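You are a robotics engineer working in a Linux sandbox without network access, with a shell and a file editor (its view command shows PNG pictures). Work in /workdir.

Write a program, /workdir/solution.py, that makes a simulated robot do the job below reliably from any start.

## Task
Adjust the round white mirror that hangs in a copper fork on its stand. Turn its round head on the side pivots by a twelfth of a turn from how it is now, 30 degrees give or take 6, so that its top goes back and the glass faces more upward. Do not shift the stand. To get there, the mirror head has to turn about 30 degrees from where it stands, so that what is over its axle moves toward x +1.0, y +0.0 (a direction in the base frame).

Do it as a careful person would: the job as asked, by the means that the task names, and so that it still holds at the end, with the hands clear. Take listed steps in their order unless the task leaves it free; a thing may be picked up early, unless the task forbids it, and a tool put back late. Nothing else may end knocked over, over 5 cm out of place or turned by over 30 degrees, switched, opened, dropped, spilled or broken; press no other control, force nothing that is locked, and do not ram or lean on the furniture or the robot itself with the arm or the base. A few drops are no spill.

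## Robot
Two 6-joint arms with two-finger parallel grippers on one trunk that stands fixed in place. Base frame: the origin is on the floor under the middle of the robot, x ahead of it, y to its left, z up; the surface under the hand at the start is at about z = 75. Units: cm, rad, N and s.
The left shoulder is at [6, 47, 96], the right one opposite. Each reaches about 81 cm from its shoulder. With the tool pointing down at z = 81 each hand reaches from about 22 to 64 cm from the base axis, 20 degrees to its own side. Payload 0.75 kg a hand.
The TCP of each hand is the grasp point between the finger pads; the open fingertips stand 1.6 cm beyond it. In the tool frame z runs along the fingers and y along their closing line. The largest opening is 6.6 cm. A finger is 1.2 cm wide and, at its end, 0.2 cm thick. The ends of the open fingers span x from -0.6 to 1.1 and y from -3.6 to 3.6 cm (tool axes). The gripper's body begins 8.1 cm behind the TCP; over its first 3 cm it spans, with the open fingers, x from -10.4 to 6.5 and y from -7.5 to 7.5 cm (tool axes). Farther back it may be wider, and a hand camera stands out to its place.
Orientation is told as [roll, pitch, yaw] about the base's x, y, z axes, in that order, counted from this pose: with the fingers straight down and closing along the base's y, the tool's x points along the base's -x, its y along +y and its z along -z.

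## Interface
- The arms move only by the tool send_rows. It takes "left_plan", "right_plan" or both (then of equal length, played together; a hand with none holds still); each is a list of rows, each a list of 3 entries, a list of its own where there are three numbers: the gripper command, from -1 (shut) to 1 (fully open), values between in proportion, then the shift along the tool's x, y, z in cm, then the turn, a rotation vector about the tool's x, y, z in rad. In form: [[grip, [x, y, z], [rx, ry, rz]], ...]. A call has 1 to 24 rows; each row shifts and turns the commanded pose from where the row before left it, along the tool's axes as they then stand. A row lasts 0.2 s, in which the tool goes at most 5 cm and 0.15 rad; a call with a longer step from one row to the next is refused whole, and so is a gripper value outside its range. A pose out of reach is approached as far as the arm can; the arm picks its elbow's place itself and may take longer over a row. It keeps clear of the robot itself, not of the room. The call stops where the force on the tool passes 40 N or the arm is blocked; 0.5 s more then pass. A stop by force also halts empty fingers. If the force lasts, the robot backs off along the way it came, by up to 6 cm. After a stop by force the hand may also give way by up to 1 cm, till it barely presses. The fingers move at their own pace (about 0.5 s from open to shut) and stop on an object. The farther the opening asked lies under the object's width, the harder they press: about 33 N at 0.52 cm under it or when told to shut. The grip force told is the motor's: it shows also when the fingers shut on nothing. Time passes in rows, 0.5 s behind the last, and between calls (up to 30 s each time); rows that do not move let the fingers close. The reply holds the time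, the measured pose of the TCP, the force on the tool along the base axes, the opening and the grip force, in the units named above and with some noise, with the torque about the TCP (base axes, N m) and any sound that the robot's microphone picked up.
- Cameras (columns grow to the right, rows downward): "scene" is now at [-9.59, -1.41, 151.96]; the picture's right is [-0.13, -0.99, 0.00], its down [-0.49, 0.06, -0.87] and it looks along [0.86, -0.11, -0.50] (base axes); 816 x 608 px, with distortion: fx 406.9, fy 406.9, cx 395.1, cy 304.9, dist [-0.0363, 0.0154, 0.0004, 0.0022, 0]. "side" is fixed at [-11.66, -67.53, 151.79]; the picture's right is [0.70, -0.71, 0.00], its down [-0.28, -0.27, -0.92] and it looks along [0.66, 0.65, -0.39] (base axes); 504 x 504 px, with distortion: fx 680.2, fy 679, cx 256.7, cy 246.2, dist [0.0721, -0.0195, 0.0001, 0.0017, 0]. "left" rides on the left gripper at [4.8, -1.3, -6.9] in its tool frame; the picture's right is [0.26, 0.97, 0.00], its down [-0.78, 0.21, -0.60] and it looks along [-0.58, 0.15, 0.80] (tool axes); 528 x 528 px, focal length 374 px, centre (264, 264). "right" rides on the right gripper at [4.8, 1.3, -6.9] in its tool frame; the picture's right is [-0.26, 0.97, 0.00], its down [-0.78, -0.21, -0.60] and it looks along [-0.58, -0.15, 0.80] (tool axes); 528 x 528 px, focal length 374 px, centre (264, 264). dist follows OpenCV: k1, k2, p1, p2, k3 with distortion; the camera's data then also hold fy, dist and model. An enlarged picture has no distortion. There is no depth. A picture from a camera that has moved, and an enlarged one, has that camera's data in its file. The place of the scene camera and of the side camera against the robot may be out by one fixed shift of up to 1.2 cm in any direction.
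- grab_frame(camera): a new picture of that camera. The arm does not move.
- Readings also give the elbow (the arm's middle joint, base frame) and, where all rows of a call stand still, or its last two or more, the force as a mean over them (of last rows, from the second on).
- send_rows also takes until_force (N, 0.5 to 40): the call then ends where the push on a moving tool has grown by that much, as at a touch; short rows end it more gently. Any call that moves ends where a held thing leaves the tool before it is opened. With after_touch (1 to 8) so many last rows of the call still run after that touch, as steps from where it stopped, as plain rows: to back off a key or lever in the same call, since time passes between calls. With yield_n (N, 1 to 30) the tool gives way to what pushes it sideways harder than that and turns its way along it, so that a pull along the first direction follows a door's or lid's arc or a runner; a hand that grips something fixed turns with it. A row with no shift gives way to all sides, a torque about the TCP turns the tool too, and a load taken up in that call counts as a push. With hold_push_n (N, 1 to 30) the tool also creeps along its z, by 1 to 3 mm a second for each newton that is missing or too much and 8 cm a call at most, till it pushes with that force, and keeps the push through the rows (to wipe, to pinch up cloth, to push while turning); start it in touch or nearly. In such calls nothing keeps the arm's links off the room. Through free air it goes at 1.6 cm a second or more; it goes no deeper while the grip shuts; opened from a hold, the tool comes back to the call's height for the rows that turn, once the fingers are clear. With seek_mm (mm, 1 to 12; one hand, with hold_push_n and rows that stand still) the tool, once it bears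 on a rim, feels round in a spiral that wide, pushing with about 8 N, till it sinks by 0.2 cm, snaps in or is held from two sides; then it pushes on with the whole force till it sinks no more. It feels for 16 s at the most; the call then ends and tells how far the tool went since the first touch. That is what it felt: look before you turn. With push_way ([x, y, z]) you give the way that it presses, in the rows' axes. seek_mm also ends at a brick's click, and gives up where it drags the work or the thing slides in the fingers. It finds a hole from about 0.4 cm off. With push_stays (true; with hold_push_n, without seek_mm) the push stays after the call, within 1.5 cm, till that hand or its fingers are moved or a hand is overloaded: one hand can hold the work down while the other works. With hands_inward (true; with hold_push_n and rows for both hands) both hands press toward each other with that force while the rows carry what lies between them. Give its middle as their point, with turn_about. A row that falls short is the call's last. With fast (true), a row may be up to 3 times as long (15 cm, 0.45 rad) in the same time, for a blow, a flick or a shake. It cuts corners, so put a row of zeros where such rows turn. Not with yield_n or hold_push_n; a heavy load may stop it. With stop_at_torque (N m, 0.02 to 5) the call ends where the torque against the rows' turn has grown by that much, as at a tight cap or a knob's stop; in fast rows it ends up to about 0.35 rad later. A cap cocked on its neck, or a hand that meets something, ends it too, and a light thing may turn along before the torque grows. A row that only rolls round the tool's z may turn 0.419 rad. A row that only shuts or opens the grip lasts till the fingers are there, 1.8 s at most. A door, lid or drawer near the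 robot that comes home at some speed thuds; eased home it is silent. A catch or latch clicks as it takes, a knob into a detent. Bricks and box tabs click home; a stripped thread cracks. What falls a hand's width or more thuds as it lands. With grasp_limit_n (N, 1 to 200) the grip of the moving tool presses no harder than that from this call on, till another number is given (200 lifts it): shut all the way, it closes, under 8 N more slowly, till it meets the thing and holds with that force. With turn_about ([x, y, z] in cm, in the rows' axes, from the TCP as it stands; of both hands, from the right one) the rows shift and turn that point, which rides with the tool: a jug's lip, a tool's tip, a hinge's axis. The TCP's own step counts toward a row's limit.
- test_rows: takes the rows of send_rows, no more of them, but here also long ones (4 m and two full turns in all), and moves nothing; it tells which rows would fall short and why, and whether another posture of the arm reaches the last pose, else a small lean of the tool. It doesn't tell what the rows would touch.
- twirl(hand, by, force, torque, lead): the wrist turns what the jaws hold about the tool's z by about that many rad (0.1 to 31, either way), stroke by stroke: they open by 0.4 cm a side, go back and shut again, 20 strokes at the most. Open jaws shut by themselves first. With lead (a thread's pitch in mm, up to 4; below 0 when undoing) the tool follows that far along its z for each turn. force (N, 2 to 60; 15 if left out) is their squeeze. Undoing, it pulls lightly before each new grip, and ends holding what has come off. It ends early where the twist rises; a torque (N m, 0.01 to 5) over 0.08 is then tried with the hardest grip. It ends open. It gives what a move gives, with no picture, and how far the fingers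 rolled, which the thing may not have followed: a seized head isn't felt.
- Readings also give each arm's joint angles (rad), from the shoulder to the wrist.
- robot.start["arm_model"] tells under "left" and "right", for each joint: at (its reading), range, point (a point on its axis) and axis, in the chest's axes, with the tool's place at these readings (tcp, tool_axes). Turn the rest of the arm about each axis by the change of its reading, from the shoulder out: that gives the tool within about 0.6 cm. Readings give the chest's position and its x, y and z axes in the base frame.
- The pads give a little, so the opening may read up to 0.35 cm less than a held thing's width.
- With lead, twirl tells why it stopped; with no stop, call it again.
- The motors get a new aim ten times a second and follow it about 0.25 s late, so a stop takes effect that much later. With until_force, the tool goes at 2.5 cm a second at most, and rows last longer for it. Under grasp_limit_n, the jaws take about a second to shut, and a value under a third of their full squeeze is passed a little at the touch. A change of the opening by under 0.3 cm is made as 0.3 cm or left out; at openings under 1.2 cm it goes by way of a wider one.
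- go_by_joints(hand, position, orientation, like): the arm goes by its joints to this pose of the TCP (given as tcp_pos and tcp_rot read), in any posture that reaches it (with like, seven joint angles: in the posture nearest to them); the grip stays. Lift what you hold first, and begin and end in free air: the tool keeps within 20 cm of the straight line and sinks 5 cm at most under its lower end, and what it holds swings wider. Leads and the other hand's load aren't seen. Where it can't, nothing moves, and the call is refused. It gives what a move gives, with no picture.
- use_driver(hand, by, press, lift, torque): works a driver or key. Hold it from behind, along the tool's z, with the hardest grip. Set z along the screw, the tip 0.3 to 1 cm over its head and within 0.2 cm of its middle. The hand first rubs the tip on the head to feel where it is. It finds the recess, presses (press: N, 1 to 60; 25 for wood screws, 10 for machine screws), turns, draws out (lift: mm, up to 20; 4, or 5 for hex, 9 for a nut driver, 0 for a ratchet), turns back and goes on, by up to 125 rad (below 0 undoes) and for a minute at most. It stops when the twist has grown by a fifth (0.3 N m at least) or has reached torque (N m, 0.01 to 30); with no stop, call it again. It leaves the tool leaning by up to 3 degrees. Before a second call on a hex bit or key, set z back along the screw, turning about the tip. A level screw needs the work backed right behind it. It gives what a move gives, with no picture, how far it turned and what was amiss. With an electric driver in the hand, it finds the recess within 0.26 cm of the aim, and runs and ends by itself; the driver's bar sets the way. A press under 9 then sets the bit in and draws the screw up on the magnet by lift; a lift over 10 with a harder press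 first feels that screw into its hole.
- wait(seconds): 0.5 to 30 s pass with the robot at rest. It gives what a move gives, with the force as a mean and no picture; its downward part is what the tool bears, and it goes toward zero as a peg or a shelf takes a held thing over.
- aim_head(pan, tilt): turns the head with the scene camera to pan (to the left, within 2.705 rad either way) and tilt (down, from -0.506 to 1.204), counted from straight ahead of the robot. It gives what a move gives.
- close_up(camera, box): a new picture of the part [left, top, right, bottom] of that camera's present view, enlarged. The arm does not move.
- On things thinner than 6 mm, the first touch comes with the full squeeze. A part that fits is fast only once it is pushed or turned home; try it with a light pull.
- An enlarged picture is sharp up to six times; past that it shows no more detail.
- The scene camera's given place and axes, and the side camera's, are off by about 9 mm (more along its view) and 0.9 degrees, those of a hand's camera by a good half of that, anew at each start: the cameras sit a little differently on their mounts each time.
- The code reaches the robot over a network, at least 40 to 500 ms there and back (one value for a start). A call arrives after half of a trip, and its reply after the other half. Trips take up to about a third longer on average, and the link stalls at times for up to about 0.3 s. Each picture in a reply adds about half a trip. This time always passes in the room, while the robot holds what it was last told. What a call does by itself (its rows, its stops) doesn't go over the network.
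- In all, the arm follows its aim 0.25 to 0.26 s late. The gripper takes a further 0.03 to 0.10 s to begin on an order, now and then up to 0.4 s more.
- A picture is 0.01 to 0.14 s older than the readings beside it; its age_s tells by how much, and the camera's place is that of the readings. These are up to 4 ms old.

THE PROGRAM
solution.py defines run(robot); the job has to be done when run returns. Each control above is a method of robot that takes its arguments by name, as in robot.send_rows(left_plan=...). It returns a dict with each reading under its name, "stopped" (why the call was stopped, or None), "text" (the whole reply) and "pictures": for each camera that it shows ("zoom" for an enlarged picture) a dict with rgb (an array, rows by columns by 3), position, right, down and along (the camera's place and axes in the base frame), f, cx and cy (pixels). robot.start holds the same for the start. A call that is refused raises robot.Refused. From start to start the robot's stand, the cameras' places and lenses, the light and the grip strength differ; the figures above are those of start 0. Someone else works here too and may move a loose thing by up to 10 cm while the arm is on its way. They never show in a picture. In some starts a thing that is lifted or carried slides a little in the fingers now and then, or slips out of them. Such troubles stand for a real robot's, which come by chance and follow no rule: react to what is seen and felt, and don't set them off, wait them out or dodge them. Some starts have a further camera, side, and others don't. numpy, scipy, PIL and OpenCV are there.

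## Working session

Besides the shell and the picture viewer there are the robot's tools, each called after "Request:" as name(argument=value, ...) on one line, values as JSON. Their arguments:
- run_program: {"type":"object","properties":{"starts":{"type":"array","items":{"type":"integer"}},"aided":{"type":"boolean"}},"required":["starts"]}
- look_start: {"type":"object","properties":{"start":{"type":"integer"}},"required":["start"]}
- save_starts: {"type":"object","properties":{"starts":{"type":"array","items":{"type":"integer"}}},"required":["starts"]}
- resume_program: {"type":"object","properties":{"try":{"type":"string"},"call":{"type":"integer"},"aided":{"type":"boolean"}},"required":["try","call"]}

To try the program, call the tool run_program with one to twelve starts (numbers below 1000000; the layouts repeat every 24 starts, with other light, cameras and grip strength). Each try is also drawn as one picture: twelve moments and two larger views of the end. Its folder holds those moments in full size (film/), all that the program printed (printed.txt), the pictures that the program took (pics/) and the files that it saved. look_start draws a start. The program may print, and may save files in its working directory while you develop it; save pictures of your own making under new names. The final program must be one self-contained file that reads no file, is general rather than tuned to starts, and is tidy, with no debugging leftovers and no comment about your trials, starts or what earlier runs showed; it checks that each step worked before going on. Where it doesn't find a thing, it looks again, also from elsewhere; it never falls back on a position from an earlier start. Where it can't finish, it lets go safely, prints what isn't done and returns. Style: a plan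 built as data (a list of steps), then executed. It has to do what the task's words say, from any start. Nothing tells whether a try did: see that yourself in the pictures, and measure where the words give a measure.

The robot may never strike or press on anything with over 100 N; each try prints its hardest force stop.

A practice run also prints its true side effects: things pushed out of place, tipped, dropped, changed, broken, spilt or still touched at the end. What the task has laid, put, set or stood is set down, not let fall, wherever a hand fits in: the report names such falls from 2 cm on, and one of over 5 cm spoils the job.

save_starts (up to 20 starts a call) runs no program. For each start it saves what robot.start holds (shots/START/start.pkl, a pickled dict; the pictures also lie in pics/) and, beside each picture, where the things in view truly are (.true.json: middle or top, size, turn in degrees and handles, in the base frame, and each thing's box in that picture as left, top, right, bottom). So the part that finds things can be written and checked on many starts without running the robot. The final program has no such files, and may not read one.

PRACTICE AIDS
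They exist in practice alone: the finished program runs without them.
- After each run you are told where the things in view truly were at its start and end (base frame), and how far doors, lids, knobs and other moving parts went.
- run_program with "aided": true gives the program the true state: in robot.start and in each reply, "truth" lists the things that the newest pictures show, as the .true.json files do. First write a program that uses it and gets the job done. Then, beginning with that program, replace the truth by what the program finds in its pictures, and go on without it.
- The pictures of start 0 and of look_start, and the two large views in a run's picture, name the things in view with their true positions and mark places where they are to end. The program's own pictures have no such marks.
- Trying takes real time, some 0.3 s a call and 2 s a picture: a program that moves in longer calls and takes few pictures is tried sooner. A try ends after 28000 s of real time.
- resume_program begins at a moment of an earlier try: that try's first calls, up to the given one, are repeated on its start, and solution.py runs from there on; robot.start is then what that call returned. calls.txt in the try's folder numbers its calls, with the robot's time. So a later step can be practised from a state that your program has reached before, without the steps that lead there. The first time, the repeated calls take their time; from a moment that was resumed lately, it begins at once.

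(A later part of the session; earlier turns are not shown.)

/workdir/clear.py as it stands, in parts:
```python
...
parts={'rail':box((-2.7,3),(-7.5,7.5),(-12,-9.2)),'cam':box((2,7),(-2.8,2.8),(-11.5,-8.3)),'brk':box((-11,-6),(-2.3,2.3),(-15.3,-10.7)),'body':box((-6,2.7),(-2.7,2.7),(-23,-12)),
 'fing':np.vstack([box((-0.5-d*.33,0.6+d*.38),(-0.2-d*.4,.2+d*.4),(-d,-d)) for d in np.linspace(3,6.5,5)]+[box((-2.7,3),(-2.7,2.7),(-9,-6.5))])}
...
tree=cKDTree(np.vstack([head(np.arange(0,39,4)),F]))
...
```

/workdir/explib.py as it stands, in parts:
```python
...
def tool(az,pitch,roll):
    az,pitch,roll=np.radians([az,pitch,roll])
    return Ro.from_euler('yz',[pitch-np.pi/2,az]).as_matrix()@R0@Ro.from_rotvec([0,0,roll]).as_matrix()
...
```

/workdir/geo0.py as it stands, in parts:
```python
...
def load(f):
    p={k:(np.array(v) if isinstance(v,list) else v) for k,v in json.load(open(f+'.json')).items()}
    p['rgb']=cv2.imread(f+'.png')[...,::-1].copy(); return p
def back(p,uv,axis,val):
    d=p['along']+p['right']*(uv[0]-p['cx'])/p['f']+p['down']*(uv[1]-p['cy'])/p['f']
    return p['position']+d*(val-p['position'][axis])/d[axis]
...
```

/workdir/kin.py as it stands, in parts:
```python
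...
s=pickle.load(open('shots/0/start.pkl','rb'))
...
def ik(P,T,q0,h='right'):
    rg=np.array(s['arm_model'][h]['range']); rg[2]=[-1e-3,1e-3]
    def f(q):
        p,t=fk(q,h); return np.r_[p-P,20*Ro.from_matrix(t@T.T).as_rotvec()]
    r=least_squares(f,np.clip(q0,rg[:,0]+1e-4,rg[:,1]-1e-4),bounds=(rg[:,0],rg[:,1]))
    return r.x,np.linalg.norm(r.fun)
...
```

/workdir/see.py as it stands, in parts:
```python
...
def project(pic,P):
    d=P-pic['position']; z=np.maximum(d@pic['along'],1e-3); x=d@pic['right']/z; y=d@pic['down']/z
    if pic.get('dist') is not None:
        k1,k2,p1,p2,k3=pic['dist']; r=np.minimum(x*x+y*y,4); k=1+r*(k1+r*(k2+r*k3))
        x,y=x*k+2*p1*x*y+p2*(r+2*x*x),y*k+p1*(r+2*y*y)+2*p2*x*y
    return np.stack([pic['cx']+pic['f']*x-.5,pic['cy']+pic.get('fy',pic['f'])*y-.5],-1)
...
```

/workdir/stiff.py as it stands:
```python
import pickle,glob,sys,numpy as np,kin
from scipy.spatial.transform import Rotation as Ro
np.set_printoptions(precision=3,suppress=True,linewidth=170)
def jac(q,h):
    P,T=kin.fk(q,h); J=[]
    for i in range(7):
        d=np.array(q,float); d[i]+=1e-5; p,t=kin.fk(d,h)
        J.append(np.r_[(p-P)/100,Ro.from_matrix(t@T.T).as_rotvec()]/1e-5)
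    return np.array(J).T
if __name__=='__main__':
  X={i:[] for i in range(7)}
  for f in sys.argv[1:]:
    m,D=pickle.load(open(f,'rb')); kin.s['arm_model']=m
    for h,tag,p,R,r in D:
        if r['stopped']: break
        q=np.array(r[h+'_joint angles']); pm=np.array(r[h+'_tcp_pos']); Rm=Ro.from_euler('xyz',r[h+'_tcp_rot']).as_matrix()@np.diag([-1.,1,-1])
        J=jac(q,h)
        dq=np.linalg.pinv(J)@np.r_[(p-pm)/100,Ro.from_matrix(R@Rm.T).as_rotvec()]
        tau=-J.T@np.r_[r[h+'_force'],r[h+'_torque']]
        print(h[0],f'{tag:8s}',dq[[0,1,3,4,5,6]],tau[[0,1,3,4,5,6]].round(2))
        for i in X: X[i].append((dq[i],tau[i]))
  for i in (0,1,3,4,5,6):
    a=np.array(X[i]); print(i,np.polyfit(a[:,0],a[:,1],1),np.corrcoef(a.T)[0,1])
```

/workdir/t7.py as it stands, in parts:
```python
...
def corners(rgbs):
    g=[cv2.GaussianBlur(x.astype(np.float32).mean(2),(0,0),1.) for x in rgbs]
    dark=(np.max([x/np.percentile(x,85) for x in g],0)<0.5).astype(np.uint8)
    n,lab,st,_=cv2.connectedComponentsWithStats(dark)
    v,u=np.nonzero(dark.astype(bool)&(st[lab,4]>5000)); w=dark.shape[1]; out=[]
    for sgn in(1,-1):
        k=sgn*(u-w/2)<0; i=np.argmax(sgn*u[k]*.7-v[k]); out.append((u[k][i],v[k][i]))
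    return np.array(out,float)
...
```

```bash
cd /workdir; python3 stiff.py runs/008_start*/data.pkl > /tmp/s.txt; sed -n '1,3p;5p;8p;11p;14,16p;17,28p' /tmp/s.txt; tail -6 /tmp/s.txt
```

```text
l far      [ 0.001  0.006 -0.012 -0.001 -0.013  0.007] [ 0.69  0.42 -3.29 -0.38 -1.85  0.06]
l over     [-0.002 -0.001 -0.013  0.023 -0.008 -0.016] [ 0.5   1.03 -2.92 -0.32 -1.77  0.01]
l touch    [-0.002  0.    -0.014  0.019 -0.008 -0.01 ] [ 0.67  2.82 -1.91 -0.28 -1.71 -0.08]
l press    [ 0.     0.008  0.002  0.009 -0.004  0.001] [ 0.77  4.22 -1.39 -0.01 -1.21  0.08]
l press    [ 0.002  0.025  0.011  0.028  0.006 -0.005] [0.18 8.5  4.2  0.76 0.35 0.1 ]
l press    [ 0.003  0.043  0.022  0.027  0.012 -0.003] [ 1.05 11.49  5.03  1.04  0.24  0.17]
l press    [ 0.002  0.062  0.03   0.035  0.014 -0.002] [ 0.87 14.25  5.82  1.25  0.23  0.23]
l press    [ 0.003  0.068  0.033  0.038  0.018 -0.007] [ 1.37 16.34  7.15  1.51  0.39  0.23]
r far      [ 0.007  0.004 -0.002  0.012 -0.006 -0.002] [ 0.31  0.18 -0.63  0.02 -0.09 -0.02]
r near     [ 0.002  0.001 -0.009  0.037  0.005 -0.026] [ 1.3   2.86 -1.37  0.07  0.33  0.04]
r near     [-0.002 -0.003 -0.004  0.053  0.008 -0.042] [-0.7   2.12 -2.09  0.04  0.   -0.1 ]
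r push0    [-0.007 -0.    -0.007  0.037  0.007 -0.025] [-1.16  2.15 -2.32  0.07 -0.21 -0.11]
r push1    [-0.018  0.001 -0.008  0.027  0.004 -0.013] [-2.4   3.35 -1.77  0.15 -0.82 -0.01]
r push2    [-0.028  0.002 -0.007  0.039 -0.003 -0.026] [-4.12  3.34 -2.57  0.22 -1.49 -0.04]
r push3    [-0.031  0.007 -0.011  0.037 -0.004 -0.022] [-5.64  2.51 -3.64  0.39 -2.01 -0.01]
r push4    [-0.031  0.006 -0.012  0.034 -0.003 -0.019] [-5.23  3.42 -2.76  0.28 -2.03 -0.04]
r push5    [-0.03   0.004 -0.009  0.032 -0.008 -0.02 ] [-5.89  3.68 -2.79  0.2  -2.35 -0.11]
r push6    [-0.03   0.004 -0.01   0.028 -0.009 -0.016] [-5.69  3.46 -2.95  0.25 -2.34 -0.07]
r push7    [-0.031  0.002 -0.009  0.035 -0.008 -0.024] [-5.96  3.03 -3.54  0.28 -2.47 -0.1 ]
r push8    [-0.031  0.004 -0.009  0.029 -0.006 -0.019] [-5.75  3.78 -2.14  0.12 -2.41 -0.09]
r push9    [-0.017  0.007 -0.006  0.021 -0.004 -0.013] [-2.07  3.34 -1.03  0.03 -1.33 -0.06]
0 [181.85    0.547] 0.9627125121809353
1 [220.467   1.43 ] 0.9698636148522138
3 [223.456  -0.126] 0.9591525756700511
4 [3.749 0.336] 0.22089175686119078
5 [78.68  -0.975] 0.7292631341358335
6 [-0.351  0.013] -0.09621123870612372
```

```bash
cd /workdir; cat > t8.py <<'E'
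import numpy as np,kin,stiff
from explib import tool,Ro
np.set_printoptions(precision=2,suppress=True,linewidth=190)
K=np.array([200,210,1e9,210,40,60,40.])
for C in ([51.2,-5,96],[46.2,-10,96],[54,-8,96]):
  C=np.array(C)
  for h,T,aim,dist,tip,F in (('left',tool(-30,45,135),[-2,0,-15],38,[-6.2,2.4,-19.4],[0,0,-20]),('right',tool(50,35,180),[0,0,-3],32,[-1,0,7.4],[10,0,0]),('right',tool(50,20,180),[0,0,-3],32,[-1,0,7.4],[10,0,0])):
    sy=1 if h=='left' else -1
    along=T@[-.58,.15*sy,.8]; P1=C+aim-dist*along-T@[4.8,-1.3*sy,-6.9]; P2=C+tip-1.6*T[:,2]
    q=np.array(kin.s['arm_model'][h]['at']); P0,T0=kin.fk(q,h); rv=Ro.from_matrix(T@T0.T).as_rotvec(); w=0
    for u in np.linspace(0,1,15): q,e=kin.ik(P0+u*(P1-P0),Ro.from_rotvec(u*rv).as_matrix()@T0,q,h); w=max(w,e)
    q1=q
    for u in np.linspace(0,1,8): q,e=kin.ik(P1+u*(P2-P1),T,q,h); w=max(w,e)
    J=stiff.jac(q,h); lead=J@((J.T@np.r_[F,np.cross(.016*T[:,2],F)])/K)
    print(h,along,'view',P1-C,q1,'work',q,round(w,2),'lead',lead[:3]*100,np.degrees(lead[3:]))
E
python3 t8.py
```

```text
left [ 0.05 -0.62 -0.78] view [-3.18 18.35  8.04] [ 0.73  0.16  0.    1.63 -0.26  0.59 -1.99] work [ 1.02  0.85  0.    1.43 -1.2   0.37 -0.82] 0.0 lead [-1.29  2.01 -5.04] [4.03 3.82 1.1 ]
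right [ 0.09  0.34 -0.93] view [-2.09 -7.94 19.  ] [0.58 0.11 0.   1.42 0.37 0.71 2.69] work [0.71 0.29 0.   1.52 0.34 0.39 2.73] 0.0 lead [ 1.32 -0.81  0.48] [ 0.42 -1.62 -1.48]
right [ 0.24  0.52 -0.82] view [ -5.59 -12.11  16.33] [ 0.51 -0.11  0.    1.93  1.23  0.36  1.8 ] work [0.7  0.27 0.   1.73 1.96 0.18 1.12] 0.16 lead [ 1.24 -1.1   0.01] [-0.29  0.02 -2.35]
left [ 0.05 -0.62 -0.78] view [-3.18 18.35  8.04] [ 0.91  0.17  0.    1.62 -0.45  0.66 -1.72] work [ 1.15  0.91  0.    1.3  -1.08  0.49 -0.86] 0.0 lead [-1.09  2.19 -5.28] [4.46 3.66 1.39]
right [ 0.09  0.34 -0.93] view [-2.09 -7.94 19.  ] [ 0.54 -0.13  0.    1.7   0.44  0.68  2.6 ] work [0.7  0.07 0.   1.83 0.47 0.32 2.6 ] 0.0 lead [ 1.2  -0.6   0.55] [ 0.55 -1.65 -1.54]
right [ 0.24  0.52 -0.82] view [ -5.59 -12.11  16.33] [ 0.44 -0.34  0.    2.15  1.26  0.43  1.76] work [0.69 0.06 0.   2.02 2.29 0.24 0.77] 0.07 lead [ 0.95 -0.77  0.07] [-0.01  0.25 -1.82]
left [ 0.05 -0.62 -0.78] view [-3.18 18.35  8.04] [ 0.74  0.29  0.    1.44 -0.25  0.65 -2.  ] work [ 1.    0.97  0.    1.18 -0.91  0.43 -1.14] 0.0 lead [-1.32  2.26 -5.83] [4.84 4.26 1.59]
right [ 0.09  0.34 -0.93] view [-2.09 -7.94 19.  ] [0.48 0.14 0.   1.38 0.47 0.76 2.55] work [0.62 0.3  0.   1.51 0.51 0.44 2.53] 0.0 lead [ 1.3  -0.87  0.49] [ 0.36 -1.71 -1.71]
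right [ 0.24  0.52 -0.82] view [ -5.59 -12.11  16.33] [ 0.39 -0.07  0.    1.89  1.28  0.47  1.72] work [0.6  0.28 0.   1.72 1.82 0.26 1.22] 0.03 lead [ 1.19 -1.12  0.06] [-0.19 -0.08 -2.45]
```

```bash
cd /workdir; sed -i "s/for h,T,aim,dist,tip,F in .*/for h,T,aim,dist,tip,F in [('right',tool(az,p,r),[0,0,-5],36,[-1,0,7.8],[10,0,0]) for az,p,r in ((50,40,90),(50,40,-90),(40,40,90))]:/; s/print(h,along,/print(T[:,0],along,/" t8.py; python3 t8.py
```

```text
[-0.77  0.64 -0.  ] [ 0.78  0.02 -0.63] view [-21.41  -0.5   12.22] [ 1.13 -0.09  0.    1.84 -0.37  0.57  2.06] work [0.72 0.32 0.   1.42 0.23 0.55 1.27] 0.0 lead [ 1.36 -0.83  0.42] [ 0.2  -1.78 -1.33]
[ 0.77 -0.64 -0.  ] [ 0.01  0.92 -0.4 ] view [ -0.16 -25.21   5.94] [ 0.14  0.06  0.    1.89  0.91  0.7  -2.88] work [ 0.72  0.32  0.    1.42  0.23  0.55 -1.87] 0.0 lead [ 1.36 -0.83  0.42] [ 0.19 -1.78 -1.32]
[-0.64  0.77 -0.  ] [ 0.77 -0.11 -0.63] view [-21.17   3.23  12.22] [ 1.24  0.06  0.    1.66 -0.63  0.73  2.44] work [ 0.78  0.31  0.    1.43 -0.13  0.53  1.73] 0.0 lead [ 1.21 -0.8   0.36] [-0.07 -1.48 -0.92]
[-0.77  0.64 -0.  ] [ 0.78  0.02 -0.63] view [-21.41  -0.5   12.22] [ 1.22 -0.3   0.    2.05 -0.48  0.6   2.21] work [0.71 0.09 0.   1.74 0.29 0.46 1.2 ] 0.0 lead [ 1.19 -0.58  0.5 ] [ 0.38 -1.77 -1.24]
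[ 0.77 -0.64 -0.  ] [ 0.01  0.92 -0.4 ] view [ -0.16 -25.21   5.94] [ 0.   -0.11  0.    2.08  0.97  0.79 -3.02] work [ 0.71  0.09  0.    1.74  0.29  0.46 -1.94] 0.02 lead [ 1.19 -0.58  0.5 ] [ 0.38 -1.76 -1.23]
[-0.64  0.77 -0.  ] [ 0.77 -0.11 -0.63] view [-21.17   3.23  12.22] [ 1.33 -0.14  0.    1.89 -0.72  0.76  2.58] work [ 0.78  0.08  0.    1.75 -0.15  0.44  1.76] 0.0 lead [ 0.99 -0.54  0.4 ] [ 0.07 -1.35 -0.7 ]
[-0.77  0.64 -0.  ] [ 0.78  0.02 -0.63] view [-21.41  -0.5   12.22] [ 1.01 -0.13  0.    1.88 -0.21  0.53  1.84] work [0.63 0.33 0.   1.4  0.35 0.58 1.11] 0.0 lead [ 1.31 -0.86  0.44] [ 0.19 -1.85 -1.47]
[ 0.77 -0.64 -0.  ] [ 0.01  0.92 -0.4 ] view [ -0.16 -25.21   5.94] [ 0.05  0.13  0.    1.79  0.92  0.78 -2.92] work [ 0.63  0.33  0.    1.4   0.35  0.58 -2.02] 0.0 lead [ 1.31 -0.86  0.43] [ 0.19 -1.85 -1.47]
[-0.64  0.77 -0.  ] [ 0.77 -0.11 -0.63] view [-21.17   3.23  12.22] [ 1.13  0.01  0.    1.73 -0.56  0.66  2.32] work [0.69 0.32 0.   1.42 0.01 0.53 1.55] 0.0 lead [ 1.15 -0.79  0.41] [ 0.05 -1.6  -0.96]
```

```bash
cd /workdir; cat clear2.py; python3 -c "
import pickle;print({k:round(float(v),2) for k,v in pickle.load(open('S2.pkl','rb')).items()})"
```

```text
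from clear import *
np.set_printoptions(precision=2,suppress=True,linewidth=150)
q0=np.array(s['arm_model']['left']['at'])
for tp in ((-3.4,3.4),(-2.3,4.3)):
  tip=np.array([-1.2+tp[0],tp[1],-19.2])
  for az in (-50,-60,-70,-80,-90):
    best=[]
    for pitch in range(30,62,3):
        for roll in range(-180,180,15):
            T=tool(az,pitch,roll)
            d=min(tree.query(v[::3]@T.T+tip)[0].min() for k,v in parts.items())
            tb=min((v@T.T+tip)[:,2].min() for k,v in parts.items() if k!='fing')+21
            best.append((round(min(d,tb),1),pitch,roll,round(d,1),round(tb,1)))
    best.sort(reverse=True)
    _,pitch,roll,_,_=best[0]; T=tool(az,pitch,roll)
    q,e=ik(np.array([51.2,-5,96])+tip-1.6*T[:,2],T,q0+[.8,.8,0,0,0,-1,0],'left')
    print(tp,az,[tuple(map(float,b)) for b in best[:4]],q,round(e,2))
{'hr': 8.56, 'hm': 0.56, 'hf': 1.01, 'r1': 8.14, 'r2': 8.43, 'hb': -0.64, 'gr': 6.5, 'gx': 0.98, 'dr': 8.12, 'dx': 1.02, 'fy': 9.44, 'fz': -7.3, 'fy2': 4.83, 'fz2': -10.89, 'tr': 0.4, 'pr': 0.75, 'ox': -1.2, 'orr': 6.8, 'ot': -19.49, 'ob': -20.98, 'oc': 0.55, 'bx': -5.2, 'br': 0.81, 'bz': -19.2}
```

```bash
cd /workdir; sed -n 1,40p clear.py | cut -c1-220; cat > clear3.py <<'E'
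from clear import *
import stiff
np.set_printoptions(precision=2,suppress=True,linewidth=150)
q0=np.array(s['arm_model']['left']['at'])
for tip in ((-4.6,3.4),(-6.2,2.4)):
  tip=np.array([*tip,-19.4])
  for az in (-10,-20,-30,-40,-50):
    best=[]
    for pitch in range(36,58,3):
        for roll in range(90,181,15):
            T=tool(az,pitch,roll)
            d=min(tree.query(v[::3]@T.T+tip)[0].min() for k,v in parts.items())
            tb=min((v@T.T+tip)[:,2].min() for k,v in parts.items() if k!='fing')+21
            best.append((round(min(d,tb),1),pitch,roll,round(d,1),round(tb,1)))
    cur=[b for b in best if b[1:3]==(45,135)]
    best.sort(reverse=True)
    _,pitch,roll,_,_=best[0]; T=tool(az,pitch,roll)
    q,e=ik(np.array([51.2,-5,96])+tip-1.6*T[:,2],T,np.array([1,.85,0,1.43,-1.2,.37,-.8]),'left')
    print(tip,az,[tuple(map(float,b)) for b in best[:3]+cur],q,round(e,2))
E
python3 clear3.py
```

```text
import numpy as np
from explib import tool
from kin import *
from scipy.spatial import cKDTree
def box(x,y,z,n=0.8):
    g=[np.linspace(a,b,int(abs(b-a)/n)+2) for a,b in (x,y,z)]
    return np.stack(np.meshgrid(*g),-1).reshape(-1,3)
# relative to tip
parts={'rail':box((-2.7,3),(-7.5,7.5),(-12,-9.2)),'cam':box((2,7),(-2.8,2.8),(-11.5,-8.3)),'brk':box((-11,-6),(-2.3,2.3),(-15.3,-10.7)),'body':box((-6,2.7),(-2.7,2.7),(-23,-12)),
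 'fing':np.vstack([box((-0.5-d*.33,0.6+d*.38),(-0.2-d*.4,.2+d*.4),(-d,-d)) for d in np.linspace(3,6.5,5)]+[box((-2.7,3),(-2.7,2.7),(-9,-6.5))])}
def head(ths):
    P=[]
    for th in np.radians(ths):
        for r in np.linspace(1,8.7,9):
            for a in np.linspace(0,2*np.pi,50):
                for t in (-1.1,1.0):
                    P.append(Ro.from_rotvec([0,th,0]).apply([t,r*np.sin(a),r*np.cos(a)]))
    return np.array(P)
fork=np.array([[0,9.4,.5],[0,9.4,-6],[0,4,-10.2],[0,-4,-10.2],[0,-9.4,-6],[0,-9.4,.5]])
F=np.vstack([np.linspace(a,b,15) for a,b in zip(fork,fork[1:])]+[np.linspace([-.5,0,-10],[-.5,0,-19],15)])
tree=cKDTree(np.vstack([head(np.arange(0,39,4)),F]))
if __name__=='__main__':
  tip=np.array([-1.2-2.6,3.4,-19.2])
  for az in (-25,-35,-50):
    for pitch in (35,40,45,50,55):
        o=[]
        for roll in (0,45,90,135,180,-135,-90,-45):
            T=tool(az,pitch,roll)
            d={k:tree.query(v@T.T+tip)[0].min() for k,v in parts.items()}
            tb=min((v@T.T+tip)[:,2].min() for k,v in parts.items() if k!='fing')+21
            k=min(d,key=d.get)
            o.append(f'{roll:4d}:{d[k]:4.1f}{k[0]} t{tb:4.1f}')
        print(az,pitch,' |'.join(o))
[ -4.6   3.4 -19.4] -10 [(1.8, 42.0, 135.0, 2.1, 1.8), (1.7, 42.0, 105.0, 1.7, 1.9), (1.6, 45.0, 150.0, 1.8, 1.6), (1.4, 45.0, 135.0, 1.4, 2.5)] [ 1.07  0.95  0.    1.25 -1.14  0.7  -0.63] 0.0
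[ -4.6   3.4 -19.4] -20 [(1.9, 45.0, 135.0, 1.9, 2.5), (1.8, 42.0, 135.0, 2.6, 1.8), (1.8, 42.0, 90.0, 1.8, 2.2), (1.9, 45.0, 135.0, 1.9, 2.5)] [ 1.03  0.89  0.    1.34 -1.11  0.52 -0.79] 0.0
[ -4.6   3.4 -19.4] -30 [(2.3, 45.0, 135.0, 2.3, 2.5), (2.0, 42.0, 90.0, 2.0, 2.2), (1.9, 42.0, 120.0, 1.9, 1.9), (2.3, 45.0, 135.0, 2.3, 2.5)] [ 0.98  0.85  0.    1.43 -1.19  0.34 -0.85] 0.0
[ -4.6   3.4 -19.4] -40 [(2.5, 45.0, 135.0, 2.5, 2.5), (2.0, 48.0, 135.0, 2.0, 3.3), (2.0, 42.0, 90.0, 2.0, 2.2), (2.5, 45.0, 135.0, 2.5, 2.5)] [ 0.93  0.83  0.    1.48 -1.21  0.18 -0.99] 0.02
[ -4.6   3.4 -19.4] -50 [(2.2, 45.0, 135.0, 2.2, 2.5), (2.0, 42.0, 90.0, 2.0, 2.2), (1.9, 42.0, 120.0, 1.9, 1.9), (2.2, 45.0, 135.0, 2.2, 2.5)] [ 0.88  0.82 -0.    1.51 -0.56  0.03 -1.79] 0.27
[ -6.2   2.4 -19.4] -10 [(2.5, 45.0, 135.0, 3.0, 2.5), (2.3, 48.0, 135.0, 2.3, 3.3), (2.2, 48.0, 180.0, 2.2, 2.2), (2.5, 45.0, 135.0, 3.0, 2.5)] [ 1.1   0.95  0.    1.22 -1.02  0.73 -0.72] 0.0
[ -6.2   2.4 -19.4] -20 [(2.8, 48.0, 135.0, 2.8, 3.3), (2.5, 45.0, 135.0, 3.2, 2.5), (2.2, 51.0, 135.0, 2.2, 4.0), (2.5, 45.0, 135.0, 3.2, 2.5)] [ 1.05  0.89  0.    1.31 -0.96  0.56 -0.91] 0.0
[ -6.2   2.4 -19.4] -30 [(2.5, 48.0, 135.0, 2.5, 3.3), (2.5, 45.0, 135.0, 2.9, 2.5), (2.5, 45.0, 120.0, 2.5, 2.6), (2.5, 45.0, 135.0, 2.9, 2.5)] [ 1.01  0.85  0.    1.39 -0.97  0.39 -1.04] 0.0
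[ -6.2   2.4 -19.4] -40 [(2.6, 45.0, 120.0, 2.6, 2.6), (2.5, 45.0, 135.0, 2.6, 2.5), (2.2, 42.0, 90.0, 2.5, 2.2), (2.5, 45.0, 135.0, 2.6, 2.5)] [ 0.97  0.82  0.    1.48 -1.23  0.2  -0.67] 0.01
[ -6.2   2.4 -19.4] -50 [(2.6, 45.0, 120.0, 2.6, 2.6), (2.2, 45.0, 135.0, 2.2, 2.5), (2.2, 42.0, 90.0, 2.2, 2.2), (2.2, 45.0, 135.0, 2.2, 2.5)] [ 0.92  0.81 -0.    1.51 -0.94  0.04 -1.13] 0.13
```

```bash
cd /workdir; cat > vision.py <<'E'
"""Tilt the head of a stand mirror back by 30 degrees without shifting its stand.

The stand is light and the pivots are stiff, so the left fingertip holds the foot down while the
right fingertip pushes the top of the rim back. An outline model of the mirror, fitted to the
pictures, places both hands and measures the head's angle. Units: cm, rad, N.
"""
from collections import namedtuple

import cv2
import numpy as np
from scipy.spatial.transform import Rotation

# The mirror, in its own frame: origin between the pivots, x to the back, y to the left, z up.
PIVOT_HEIGHT = 21.0
HEAD_PROFILE = [(8.14, 1.01), (8.56, 0.56), (8.43, -0.64)]   # (radius, toward the front)
FACE, GLASS_RADIUS, RING_RADIUS = 1.0, 6.5, 8.12
FORK = [(0, 9.44, 0.5), (0, 9.44, -7.3), (0, 4.83, -10.89),
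        (0, -4.83, -10.89), (0, -9.44, -7.3), (0, -9.44, 0.5)]
FORK_RADIUS = 0.4
POST, POST_RADIUS = [(0, 0, -11.4), (0, 0, -19.4)], 0.75
FOOT_CENTRE = np.array([-1.2, 0, 0])
FOOT_PROFILE = [(6.25, -19.49), (6.63, -19.65), (6.8, -20.04), (6.8, -20.98)]   # (radius, z)
BUTTON, BUTTON_RADIUS = np.array([-5.2, 0, -19.2]), 0.81
MIDDLE = np.array([0, 0, -7.0])

# How an edge shows in a picture.
STEP, VALLEY, COPPER, DARK = range(4)

X, Y, Z = np.eye(3)


class Trouble(Exception):
    """A step did not work out."""


def turn(vector):
    return Rotation.from_rotvec(vector).as_matrix()


def rotvec(matrix):
    return Rotation.from_matrix(matrix).as_rotvec()


def unit(v):
    return v / np.linalg.norm(v, axis=-1, keepdims=True)


class Mirror(namedtuple("Mirror", "axes origin angle")):
    """Where the stand is, and how far the head is tilted back in it."""

    def point(self, local):
        return self.origin + np.asarray(local) @ self.axes.T

    def local(self, point):
        return (point - self.origin) @ self.axes


# ---------------------------------------------------------------- the mirror's outline
# An edge sample is three vectors: its place, its tangent and its outward direction.

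def circle(centre, axes, radius, count):
    angles = (np.arange(count) + 0.5) * 2 * np.pi / count
    out = np.outer(np.cos(angles), axes[0]) + np.outer(np.sin(angles), axes[1])
    return np.stack([centre + radius * out, np.cross(axes[2], out), out], 1)


def tube(corners, radius, eye):
    """Both flanks of a bent tube."""
    samples = []
    for a, b in zip(np.array(corners[:-1]), np.array(corners[1:])):
        length, along = np.linalg.norm(b - a), unit(b - a)
        spine = a + np.outer(np.linspace(0.7, length - 0.7, int(length / 0.6)), along)
        across = unit(np.cross(along, spine - eye))
        for out in (across, -across):
            samples.append(np.stack([spine + radius * out, np.tile(along, (len(spine), 1)), out], 1))
    return np.concatenate(samples)


def silhouette(centre, axes, profile, eye, count):
    """The contour of a convex turned body: where a face in sight meets one out of sight."""
    rings = np.stack([circle(centre + height * axes[2], axes, radius, count) for radius, height in profile])
    slopes = np.diff(profile, axis=0)
    facing = np.vstack([[0, 1], np.c_[-slopes[:, 1], slopes[:, 0]], [0, -1]])
    normals = facing[:, 0, None, None] * rings[0, :, 2] + facing[:, 1, None, None] * axes[2]
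    in_sight = (normals * (eye - np.concatenate([rings[:1], rings])[:, :, 0])).sum(-1) > 0
    return rings[in_sight[1:] != in_sight[:-1]]


def outline(angle, eye):
    """The edge samples in sight of the eye, their kinds, and which of them belong to the head."""
    tilt = turn(angle * Y)
    front = -tilt @ X
    axes = np.array([tilt @ Z, Y, front])
    head = [silhouette(np.zeros(3), axes, HEAD_PROFILE, eye, 80)]
    if unit(eye) @ front > 0.25:
        head += [circle(FACE * front, axes, GLASS_RADIUS, 64), circle(FACE * front, axes, RING_RADIUS, 40)]
    foot = silhouette(FOOT_CENTRE, np.eye(3), FOOT_PROFILE, eye, 72)
    on_table = foot[:, 0, 2] < FOOT_PROFILE[-1][1] + 0.1
    parts = [(np.concatenate(head), STEP), (tube(FORK, FORK_RADIUS, eye), COPPER),
             (tube(POST, POST_RADIUS, eye), STEP), (foot[~on_table], STEP), (foot[on_table], VALLEY),
             (circle(BUTTON, np.eye(3), BUTTON_RADIUS, 24), DARK)]
    samples = np.concatenate([part for part, _ in parts])
    kinds = np.concatenate([np.full(len(part), kind) for part, kind in parts])
    of_head = np.arange(len(samples)) < len(parts[0][0])
    places, behind_head = samples[:, 0], np.zeros(len(samples), bool)
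    for depth in (-0.6, 0.2, FACE):
        share = (depth - places @ front) / ((eye - places) @ front + 1e-9)
        crossing = places + share[:, None] * (eye - places)
        behind_head |= (share > 0) & (share < 1) & (np.linalg.norm(crossing, axis=1) < HEAD_PROFILE[1][0] + 0.1)
    shown = of_head | ~behind_head
    return samples[shown], kinds[shown], of_head[shown]


# ---------------------------------------------------------------- fitting the outline to a picture
# Pixels and directions in a picture are complex numbers: column + 1j * row.

Drawing = namedtuple("Drawing", "places pixels normals kinds of_head")
Fit = namedtuple("Fit", "mirror score agreement")


def project(picture, points):
    ray = points - picture["position"]
    depth = np.maximum(ray @ picture["along"], 1e-3)
    x, y = ray @ picture["right"] / depth, ray @ picture["down"] / depth
    if picture.get("dist") is not None:
        k1, k2, p1, p2, k3 = picture["dist"]
        r2 = np.minimum(x * x + y * y, 4)
        radial = 1 + r2 * (k1 + r2 * (k2 + r2 * k3))
        x, y = (x * radial + 2 * p1 * x * y + p2 * (r2 + 2 * x * x),
                y * radial + 2 * p2 * x * y + p1 * (r2 + 2 * y * y))
    column = picture["cx"] + picture["f"] * x - 0.5
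    row = picture["cy"] + picture.get("fy", picture["f"]) * y - 0.5
    return column + 1j * row


def draw(picture, mirror):
    samples, kinds, of_head = outline(mirror.angle, mirror.local(picture["position"]))
    places = mirror.point(samples[:, 0])
    pixels = project(picture, places)
    along, out = (project(picture, places + 0.05 * samples[:, i] @ mirror.axes.T) - pixels for i in (1, 2))
    normals = 1j * along / (np.abs(along) + 1e-9)
    normals *= np.where((normals * out.conj()).real < 0, -1, 1)
    return Drawing(places, pixels, normals, kinds, of_head)


def brightness(picture):
    grey = cv2.GaussianBlur(picture["rgb"].astype(np.float32).mean(2), (0, 0), 1.2)
    return grey / np.percentile(grey, 85)


def robot_parts(dark):
    """The large dark patches that reach in from the picture's border."""
    _, labels, stats, _ = cv2.connectedComponentsWithStats(dark.astype(np.uint8))
    at_border = np.unique(np.r_[labels[0], labels[-1], labels[:, 0], labels[:, -1]])
    return np.isin(labels, [i for i in at_border if i and stats[i, cv2.CC_STAT_AREA] > 2000])


def edge_maps(picture, blur, pixels_per_cm):
    """Strength and direction of each kind of edge; zero where the robot is in the way."""
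    rgb = picture["rgb"].astype(np.float32)
    log = np.log(cv2.GaussianBlur(rgb, (0, 0), blur) + 0.1 * rgb.mean())
    grey, warmth = log.mean(2), log[..., 0] - log[..., 2]

    def gradient(image):
        return (cv2.Sobel(image, -1, 1, 0) + 1j * cv2.Sobel(image, -1, 0, 1)) * blur * 0.31

    def saturate(value, level):
        return value / (np.abs(value) + level)

    lighter, warmer = gradient(grey), gradient(warmth)
    width = 0.25 * pixels_per_cm
    soft = cv2.GaussianBlur(grey, (0, 0), width)
    bend = cv2.Sobel(soft, -1, 2, 0) - cv2.Sobel(soft, -1, 0, 2) + 2j * cv2.Sobel(soft, -1, 1, 1)
    maps = np.stack([saturate(np.sqrt(lighter ** 2 + 2 * warmer ** 2), 0.04),
                     saturate(bend * (width ** 2 + blur ** 2) / 4, 0.03),
                     saturate(0.3 * lighter * np.minimum(1, np.abs(warmer) / 0.05) - warmer, 0.1),
                     saturate(lighter, 0.25)], -1).astype(np.complex64)
    maps[..., STEP] *= np.exp(1j * np.angle(maps[..., STEP]))
    free = (~robot_parts(brightness(picture) < 0.45)).astype(np.uint8)
    room = cv2.distanceTransform(free, cv2.DIST_L2, 3)
    maps[room < 2 * blur + 2] = 0
    maps[room < 2 * blur + 3 * width, VALLEY] = 0
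    return maps


def response(maps, drawing, shift=0):
    """How well each sample, moved by shift, lies on an edge of its kind (-1 to 1)."""
    pixels, normals = drawing.pixels + shift, drawing.normals
    column, row = np.rint(pixels.real).astype(int), np.rint(pixels.imag).astype(int)
    inside = (column >= 2) & (column < maps.shape[1] - 2) & (row >= 2) & (row < maps.shape[0] - 2)
    wanted = np.where(drawing.kinds <= VALLEY, normals ** 2, normals)
    return (maps[row * inside, column * inside, drawing.kinds] * wanted.conj()).real * inside


def improve(picture, maps, pixels_per_cm, mirror, reach, guess, spread):
    """One least-squares step toward the edges within reach (cm), held back by the guess."""
    drawing = draw(picture, mirror)
    window = max(reach * pixels_per_cm, 1.3)
    offsets = np.linspace(-2.5, 2.5, max(int(7 * window), 15) | 1)[:, None] * window
    strength = np.maximum(response(maps, drawing, offsets * drawing.normals), 0)
    near = np.exp(-0.5 * (offsets / window) ** 2)
    pull = strength ** 6 * near
    errors = (offsets * pull).sum(0) / (pull.sum(0) + 1e-18)
    weights = (strength ** 2 * near).max(0) / ((reach + 0.1) * pixels_per_cm) ** 2
    arms = drawing.places - mirror.origin
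    motions = [X, Y, Z, *(np.cross(axis, arms) for axis in (X, Y, Z)),
               np.cross(mirror.axes @ Y, arms) * drawing.of_head[:, None]]
    moved = np.array([project(picture, drawing.places + 1e-3 * motion) for motion in motions])
    slopes = ((moved - drawing.pixels) * drawing.normals.conj()).real * 1e3
    to_guess = np.r_[guess.origin - mirror.origin, rotvec(guess.axes @ mirror.axes.T), guess.angle - mirror.angle]
    step = np.linalg.solve((slopes * weights) @ slopes.T + np.diag(spread ** -2.0),
                           (slopes * weights) @ errors + to_guess / spread ** 2)
    return Mirror(turn(step[3:6]) @ mirror.axes, mirror.origin + step[:3], mirror.angle + step[6])


def fit(picture, guess, shift, twist, tilt):
    """The best fit near a guess that may be off by shift (cm), twist and the head's tilt (rad)."""
    spread = np.array([shift / 2] * 3 + [twist] * 3 + [tilt])
    middle = guess.point(MIDDLE)
    ray, distance = unit(middle - picture["position"]), np.linalg.norm(middle - picture["position"])
    pixels_per_cm = picture["f"] / distance
    coarse = edge_maps(picture, max(0.2 * pixels_per_cm, 1.5), pixels_per_cm)
    fine = edge_maps(picture, max(0.08 * pixels_per_cm, 1.0), pixels_per_cm)

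    steps = np.arange(-shift, shift + 0.01, 0.3)
    grid = (steps[:, None] + 1j * steps).ravel()
    candidates = []
    for farther in (-shift / 3, 0, shift / 3):
        for roll in (turn(ray * twist * share) for share in (-1, 0, 1)):
            for angle in guess.angle + np.linspace(-tilt, tilt, 2 * int(tilt / 0.1) + 3)[1:-1]:
                mirror = Mirror(roll @ guess.axes, middle + roll @ (guess.origin - middle) + farther * ray, angle)
                scores = response(coarse, draw(picture, mirror), grid[:, None] * pixels_per_cm).sum(1)
                best = grid[scores.argmax()] * (ray @ picture["along"])
                aside = best.real * picture["right"] + best.imag * picture["down"]
                candidates.append((scores.max(), mirror._replace(origin=mirror.origin + aside)))
    candidates.sort(key=lambda candidate: -candidate[0])

    fits = []
    for rank, (_, mirror) in enumerate(candidates[:6]):
        for reach in np.repeat([0.5, 0.35, 0.25, 0.18, 0.13, 0.1][rank % 2 * 2:], 4):
            mirror = improve(picture, coarse if reach > 0.3 else fine, pixels_per_cm, mirror, reach, guess, spread)
        found = response(fine, draw(picture, mirror))
        fits.append(Fit(mirror, found.sum(), found.sum() / max(np.count_nonzero(found), 1)))
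    return max(fits, key=lambda each: each.score)


def sweep(picture, height):
    """Search the table top in reach; the best place for an upright mirror, or None if none stands out."""
    maps = edge_maps(picture, 1.5, picture["f"] / 85)
    steps = np.arange(-6, 6, 0.5)
    grid = np.stack(np.meshgrid(steps, steps, [0]), -1).reshape(-1, 3)
    found = []
    for x in range(30, 85, 12):
        for y in range(-48, 49, 12):
            for yaw in (-0.3, 0, 0.3):
                mirror = Mirror(turn(yaw * Z), np.array([x, y, height]), 0.0)
                drawing = Drawing(*(field[::2] for field in draw(picture, mirror)))
                slopes = np.array([project(picture, drawing.places + axis) - drawing.pixels for axis in (X, Y, Z)])
                scores = response(maps, drawing, grid @ slopes) @ np.where(drawing.kinds >= COPPER, 3.0, 1.0)
                found.append((scores.max(), mirror._replace(origin=mirror.origin + grid[scores.argmax()])))
    score, mirror = max(found, key=lambda each: each[0])
    elsewhere = max(other for other, place in found if np.linalg.norm(place.origin - mirror.origin) > 14)
    return mirror if score > 1.3 * elsewhere else None


E
cat > t9.py <<'E'
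from vision import *; from geo0 import load; import glob,time,pickle
np.set_printoptions(precision=2,suppress=True,linewidth=190)
CC={0:(51.2,-5),1:(46.2,-10),2:(46.2,-5),3:(51.2,-5),4:(46.2,-10),5:(46.2,-5),6:(51.2,-5),7:(46.2,-10),8:(46.2,-5)}
for s in range(1,9):
    C=np.array([*CC[s],96]); o=f'{s} '; t0=time.time()
    g=sweep(load(f'runs/009_start{s}/pics/000_scene'),96.)
    for k in('zoom','left','right'):
        fs=[f for f in sorted(glob.glob(f'runs/009_start{s}/pics/*{k}.png')) if '000_' not in f]
        m=g
        for i,f in enumerate(fs[:3 if k=='left' else 2]):
            p=load(f[:-4])
            r=fit(p,m,*((4,.05,.3) if k=='zoom' else (8,.06,.02) if i==0 else (1.5,.015,.01))); m=r.mirror
            if k=='zoom': g=m; bad=fit(p,m._replace(origin=m.origin+[0,-12,0]),2,.02,.1)
            o+=f'| {k[0]} {r.score:.0f} {r.agreement:.2f} '+(f'{np.degrees(m.angle):.1f} bad {bad.score:.0f} {bad.agreement:.2f}' if k=='zoom' else f'{m.point([-6,2,-19] if k=="left" else [0,0,8])-C}')
    print(o,round(time.time()-t0,1))
E
python3 t9.py
```

```text
1 | z 296 0.70 -0.8 bad 26 0.06| l 51 0.53 [ -4.89   5.14 -20.84]| l 45 0.73 [ -4.34   4.8  -20.16]| l 39 0.68 [ -4.38   4.67 -19.79]| r 183 0.64 [ 0.54 -0.56  8.34]| r 154 0.66 [ 0.45 -1.06  7.91] 2.9
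2 | z 290 0.68 -0.7 bad 16 0.04| l 109 0.64 [ -8.22  -1.26 -17.73]| l 67 0.60 [ -8.79  -0.78 -18.39]| l 40 0.64 [ -8.79  -0.54 -18.42]| r 222 0.68 [0.12 0.19 7.61]| r 204 0.69 [0.06 0.24 7.84] 2.9
3 | z 290 0.68 -0.4 bad 17 0.05| l 80 0.62 [ -5.98   1.23 -18.12]| l 60 0.62 [ -6.36   1.19 -18.33]| l 29 0.55 [ -6.42   1.23 -18.31]| r 224 0.64 [0.53 0.56 7.74]| r 202 0.62 [0.49 0.54 7.9 ] 3.1
4 | z 291 0.68 -0.6 bad 20 0.05| l 84 0.62 [ -6.42   0.89 -18.93]| l 57 0.61 [ -6.38   1.25 -18.93]| l 27 0.57 [ -6.37   1.38 -18.82]| r 198 0.69 [-0.12  0.2   7.95]| r 189 0.69 [-0.3   0.04  7.88] 3.2
5 | z 297 0.70 -0.6 bad 22 0.05| l 51 0.49 [ -5.11   3.68 -19.85]| l 47 0.67 [ -4.97   3.73 -19.2 ]| l 40 0.68 [ -5.08   3.78 -18.93]| r 231 0.68 [0.01 0.75 7.47]| r 208 0.66 [-0.29  0.88  7.42] 2.9
6 | z 294 0.69 -0.3 bad 17 0.04| l 83 0.62 [ -6.87   0.92 -18.47]| l 63 0.62 [ -7.03   1.26 -18.61]| l 29 0.56 [ -7.     1.4  -18.54]| r 224 0.66 [ 0.23 -0.26  8.67]| r 213 0.67 [ 0.06 -0.31  8.59] 2.9
7 | z 295 0.69 -0.4 bad 23 0.06| l 117 0.66 [ -7.67  -0.45 -18.99]| l 66 0.63 [ -7.84   0.06 -19.11]| l 39 0.65 [ -7.8    0.27 -19.07]| r 236 0.69 [ 0.25 -0.13  7.83]| r 218 0.69 [ 0.33 -0.24  7.89] 2.9
8 | z 300 0.70 -0.4 bad 23 0.06| l 78 0.62 [ -5.58   0.02 -17.69]| l 59 0.61 [ -6.12   0.11 -18.08]| l 26 0.60 [ -6.18   0.17 -18.17]| r 215 0.66 [ 0.98 -0.59  6.21]| r 206 0.69 [ 1.04 -0.46  6.54] 3.0
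```

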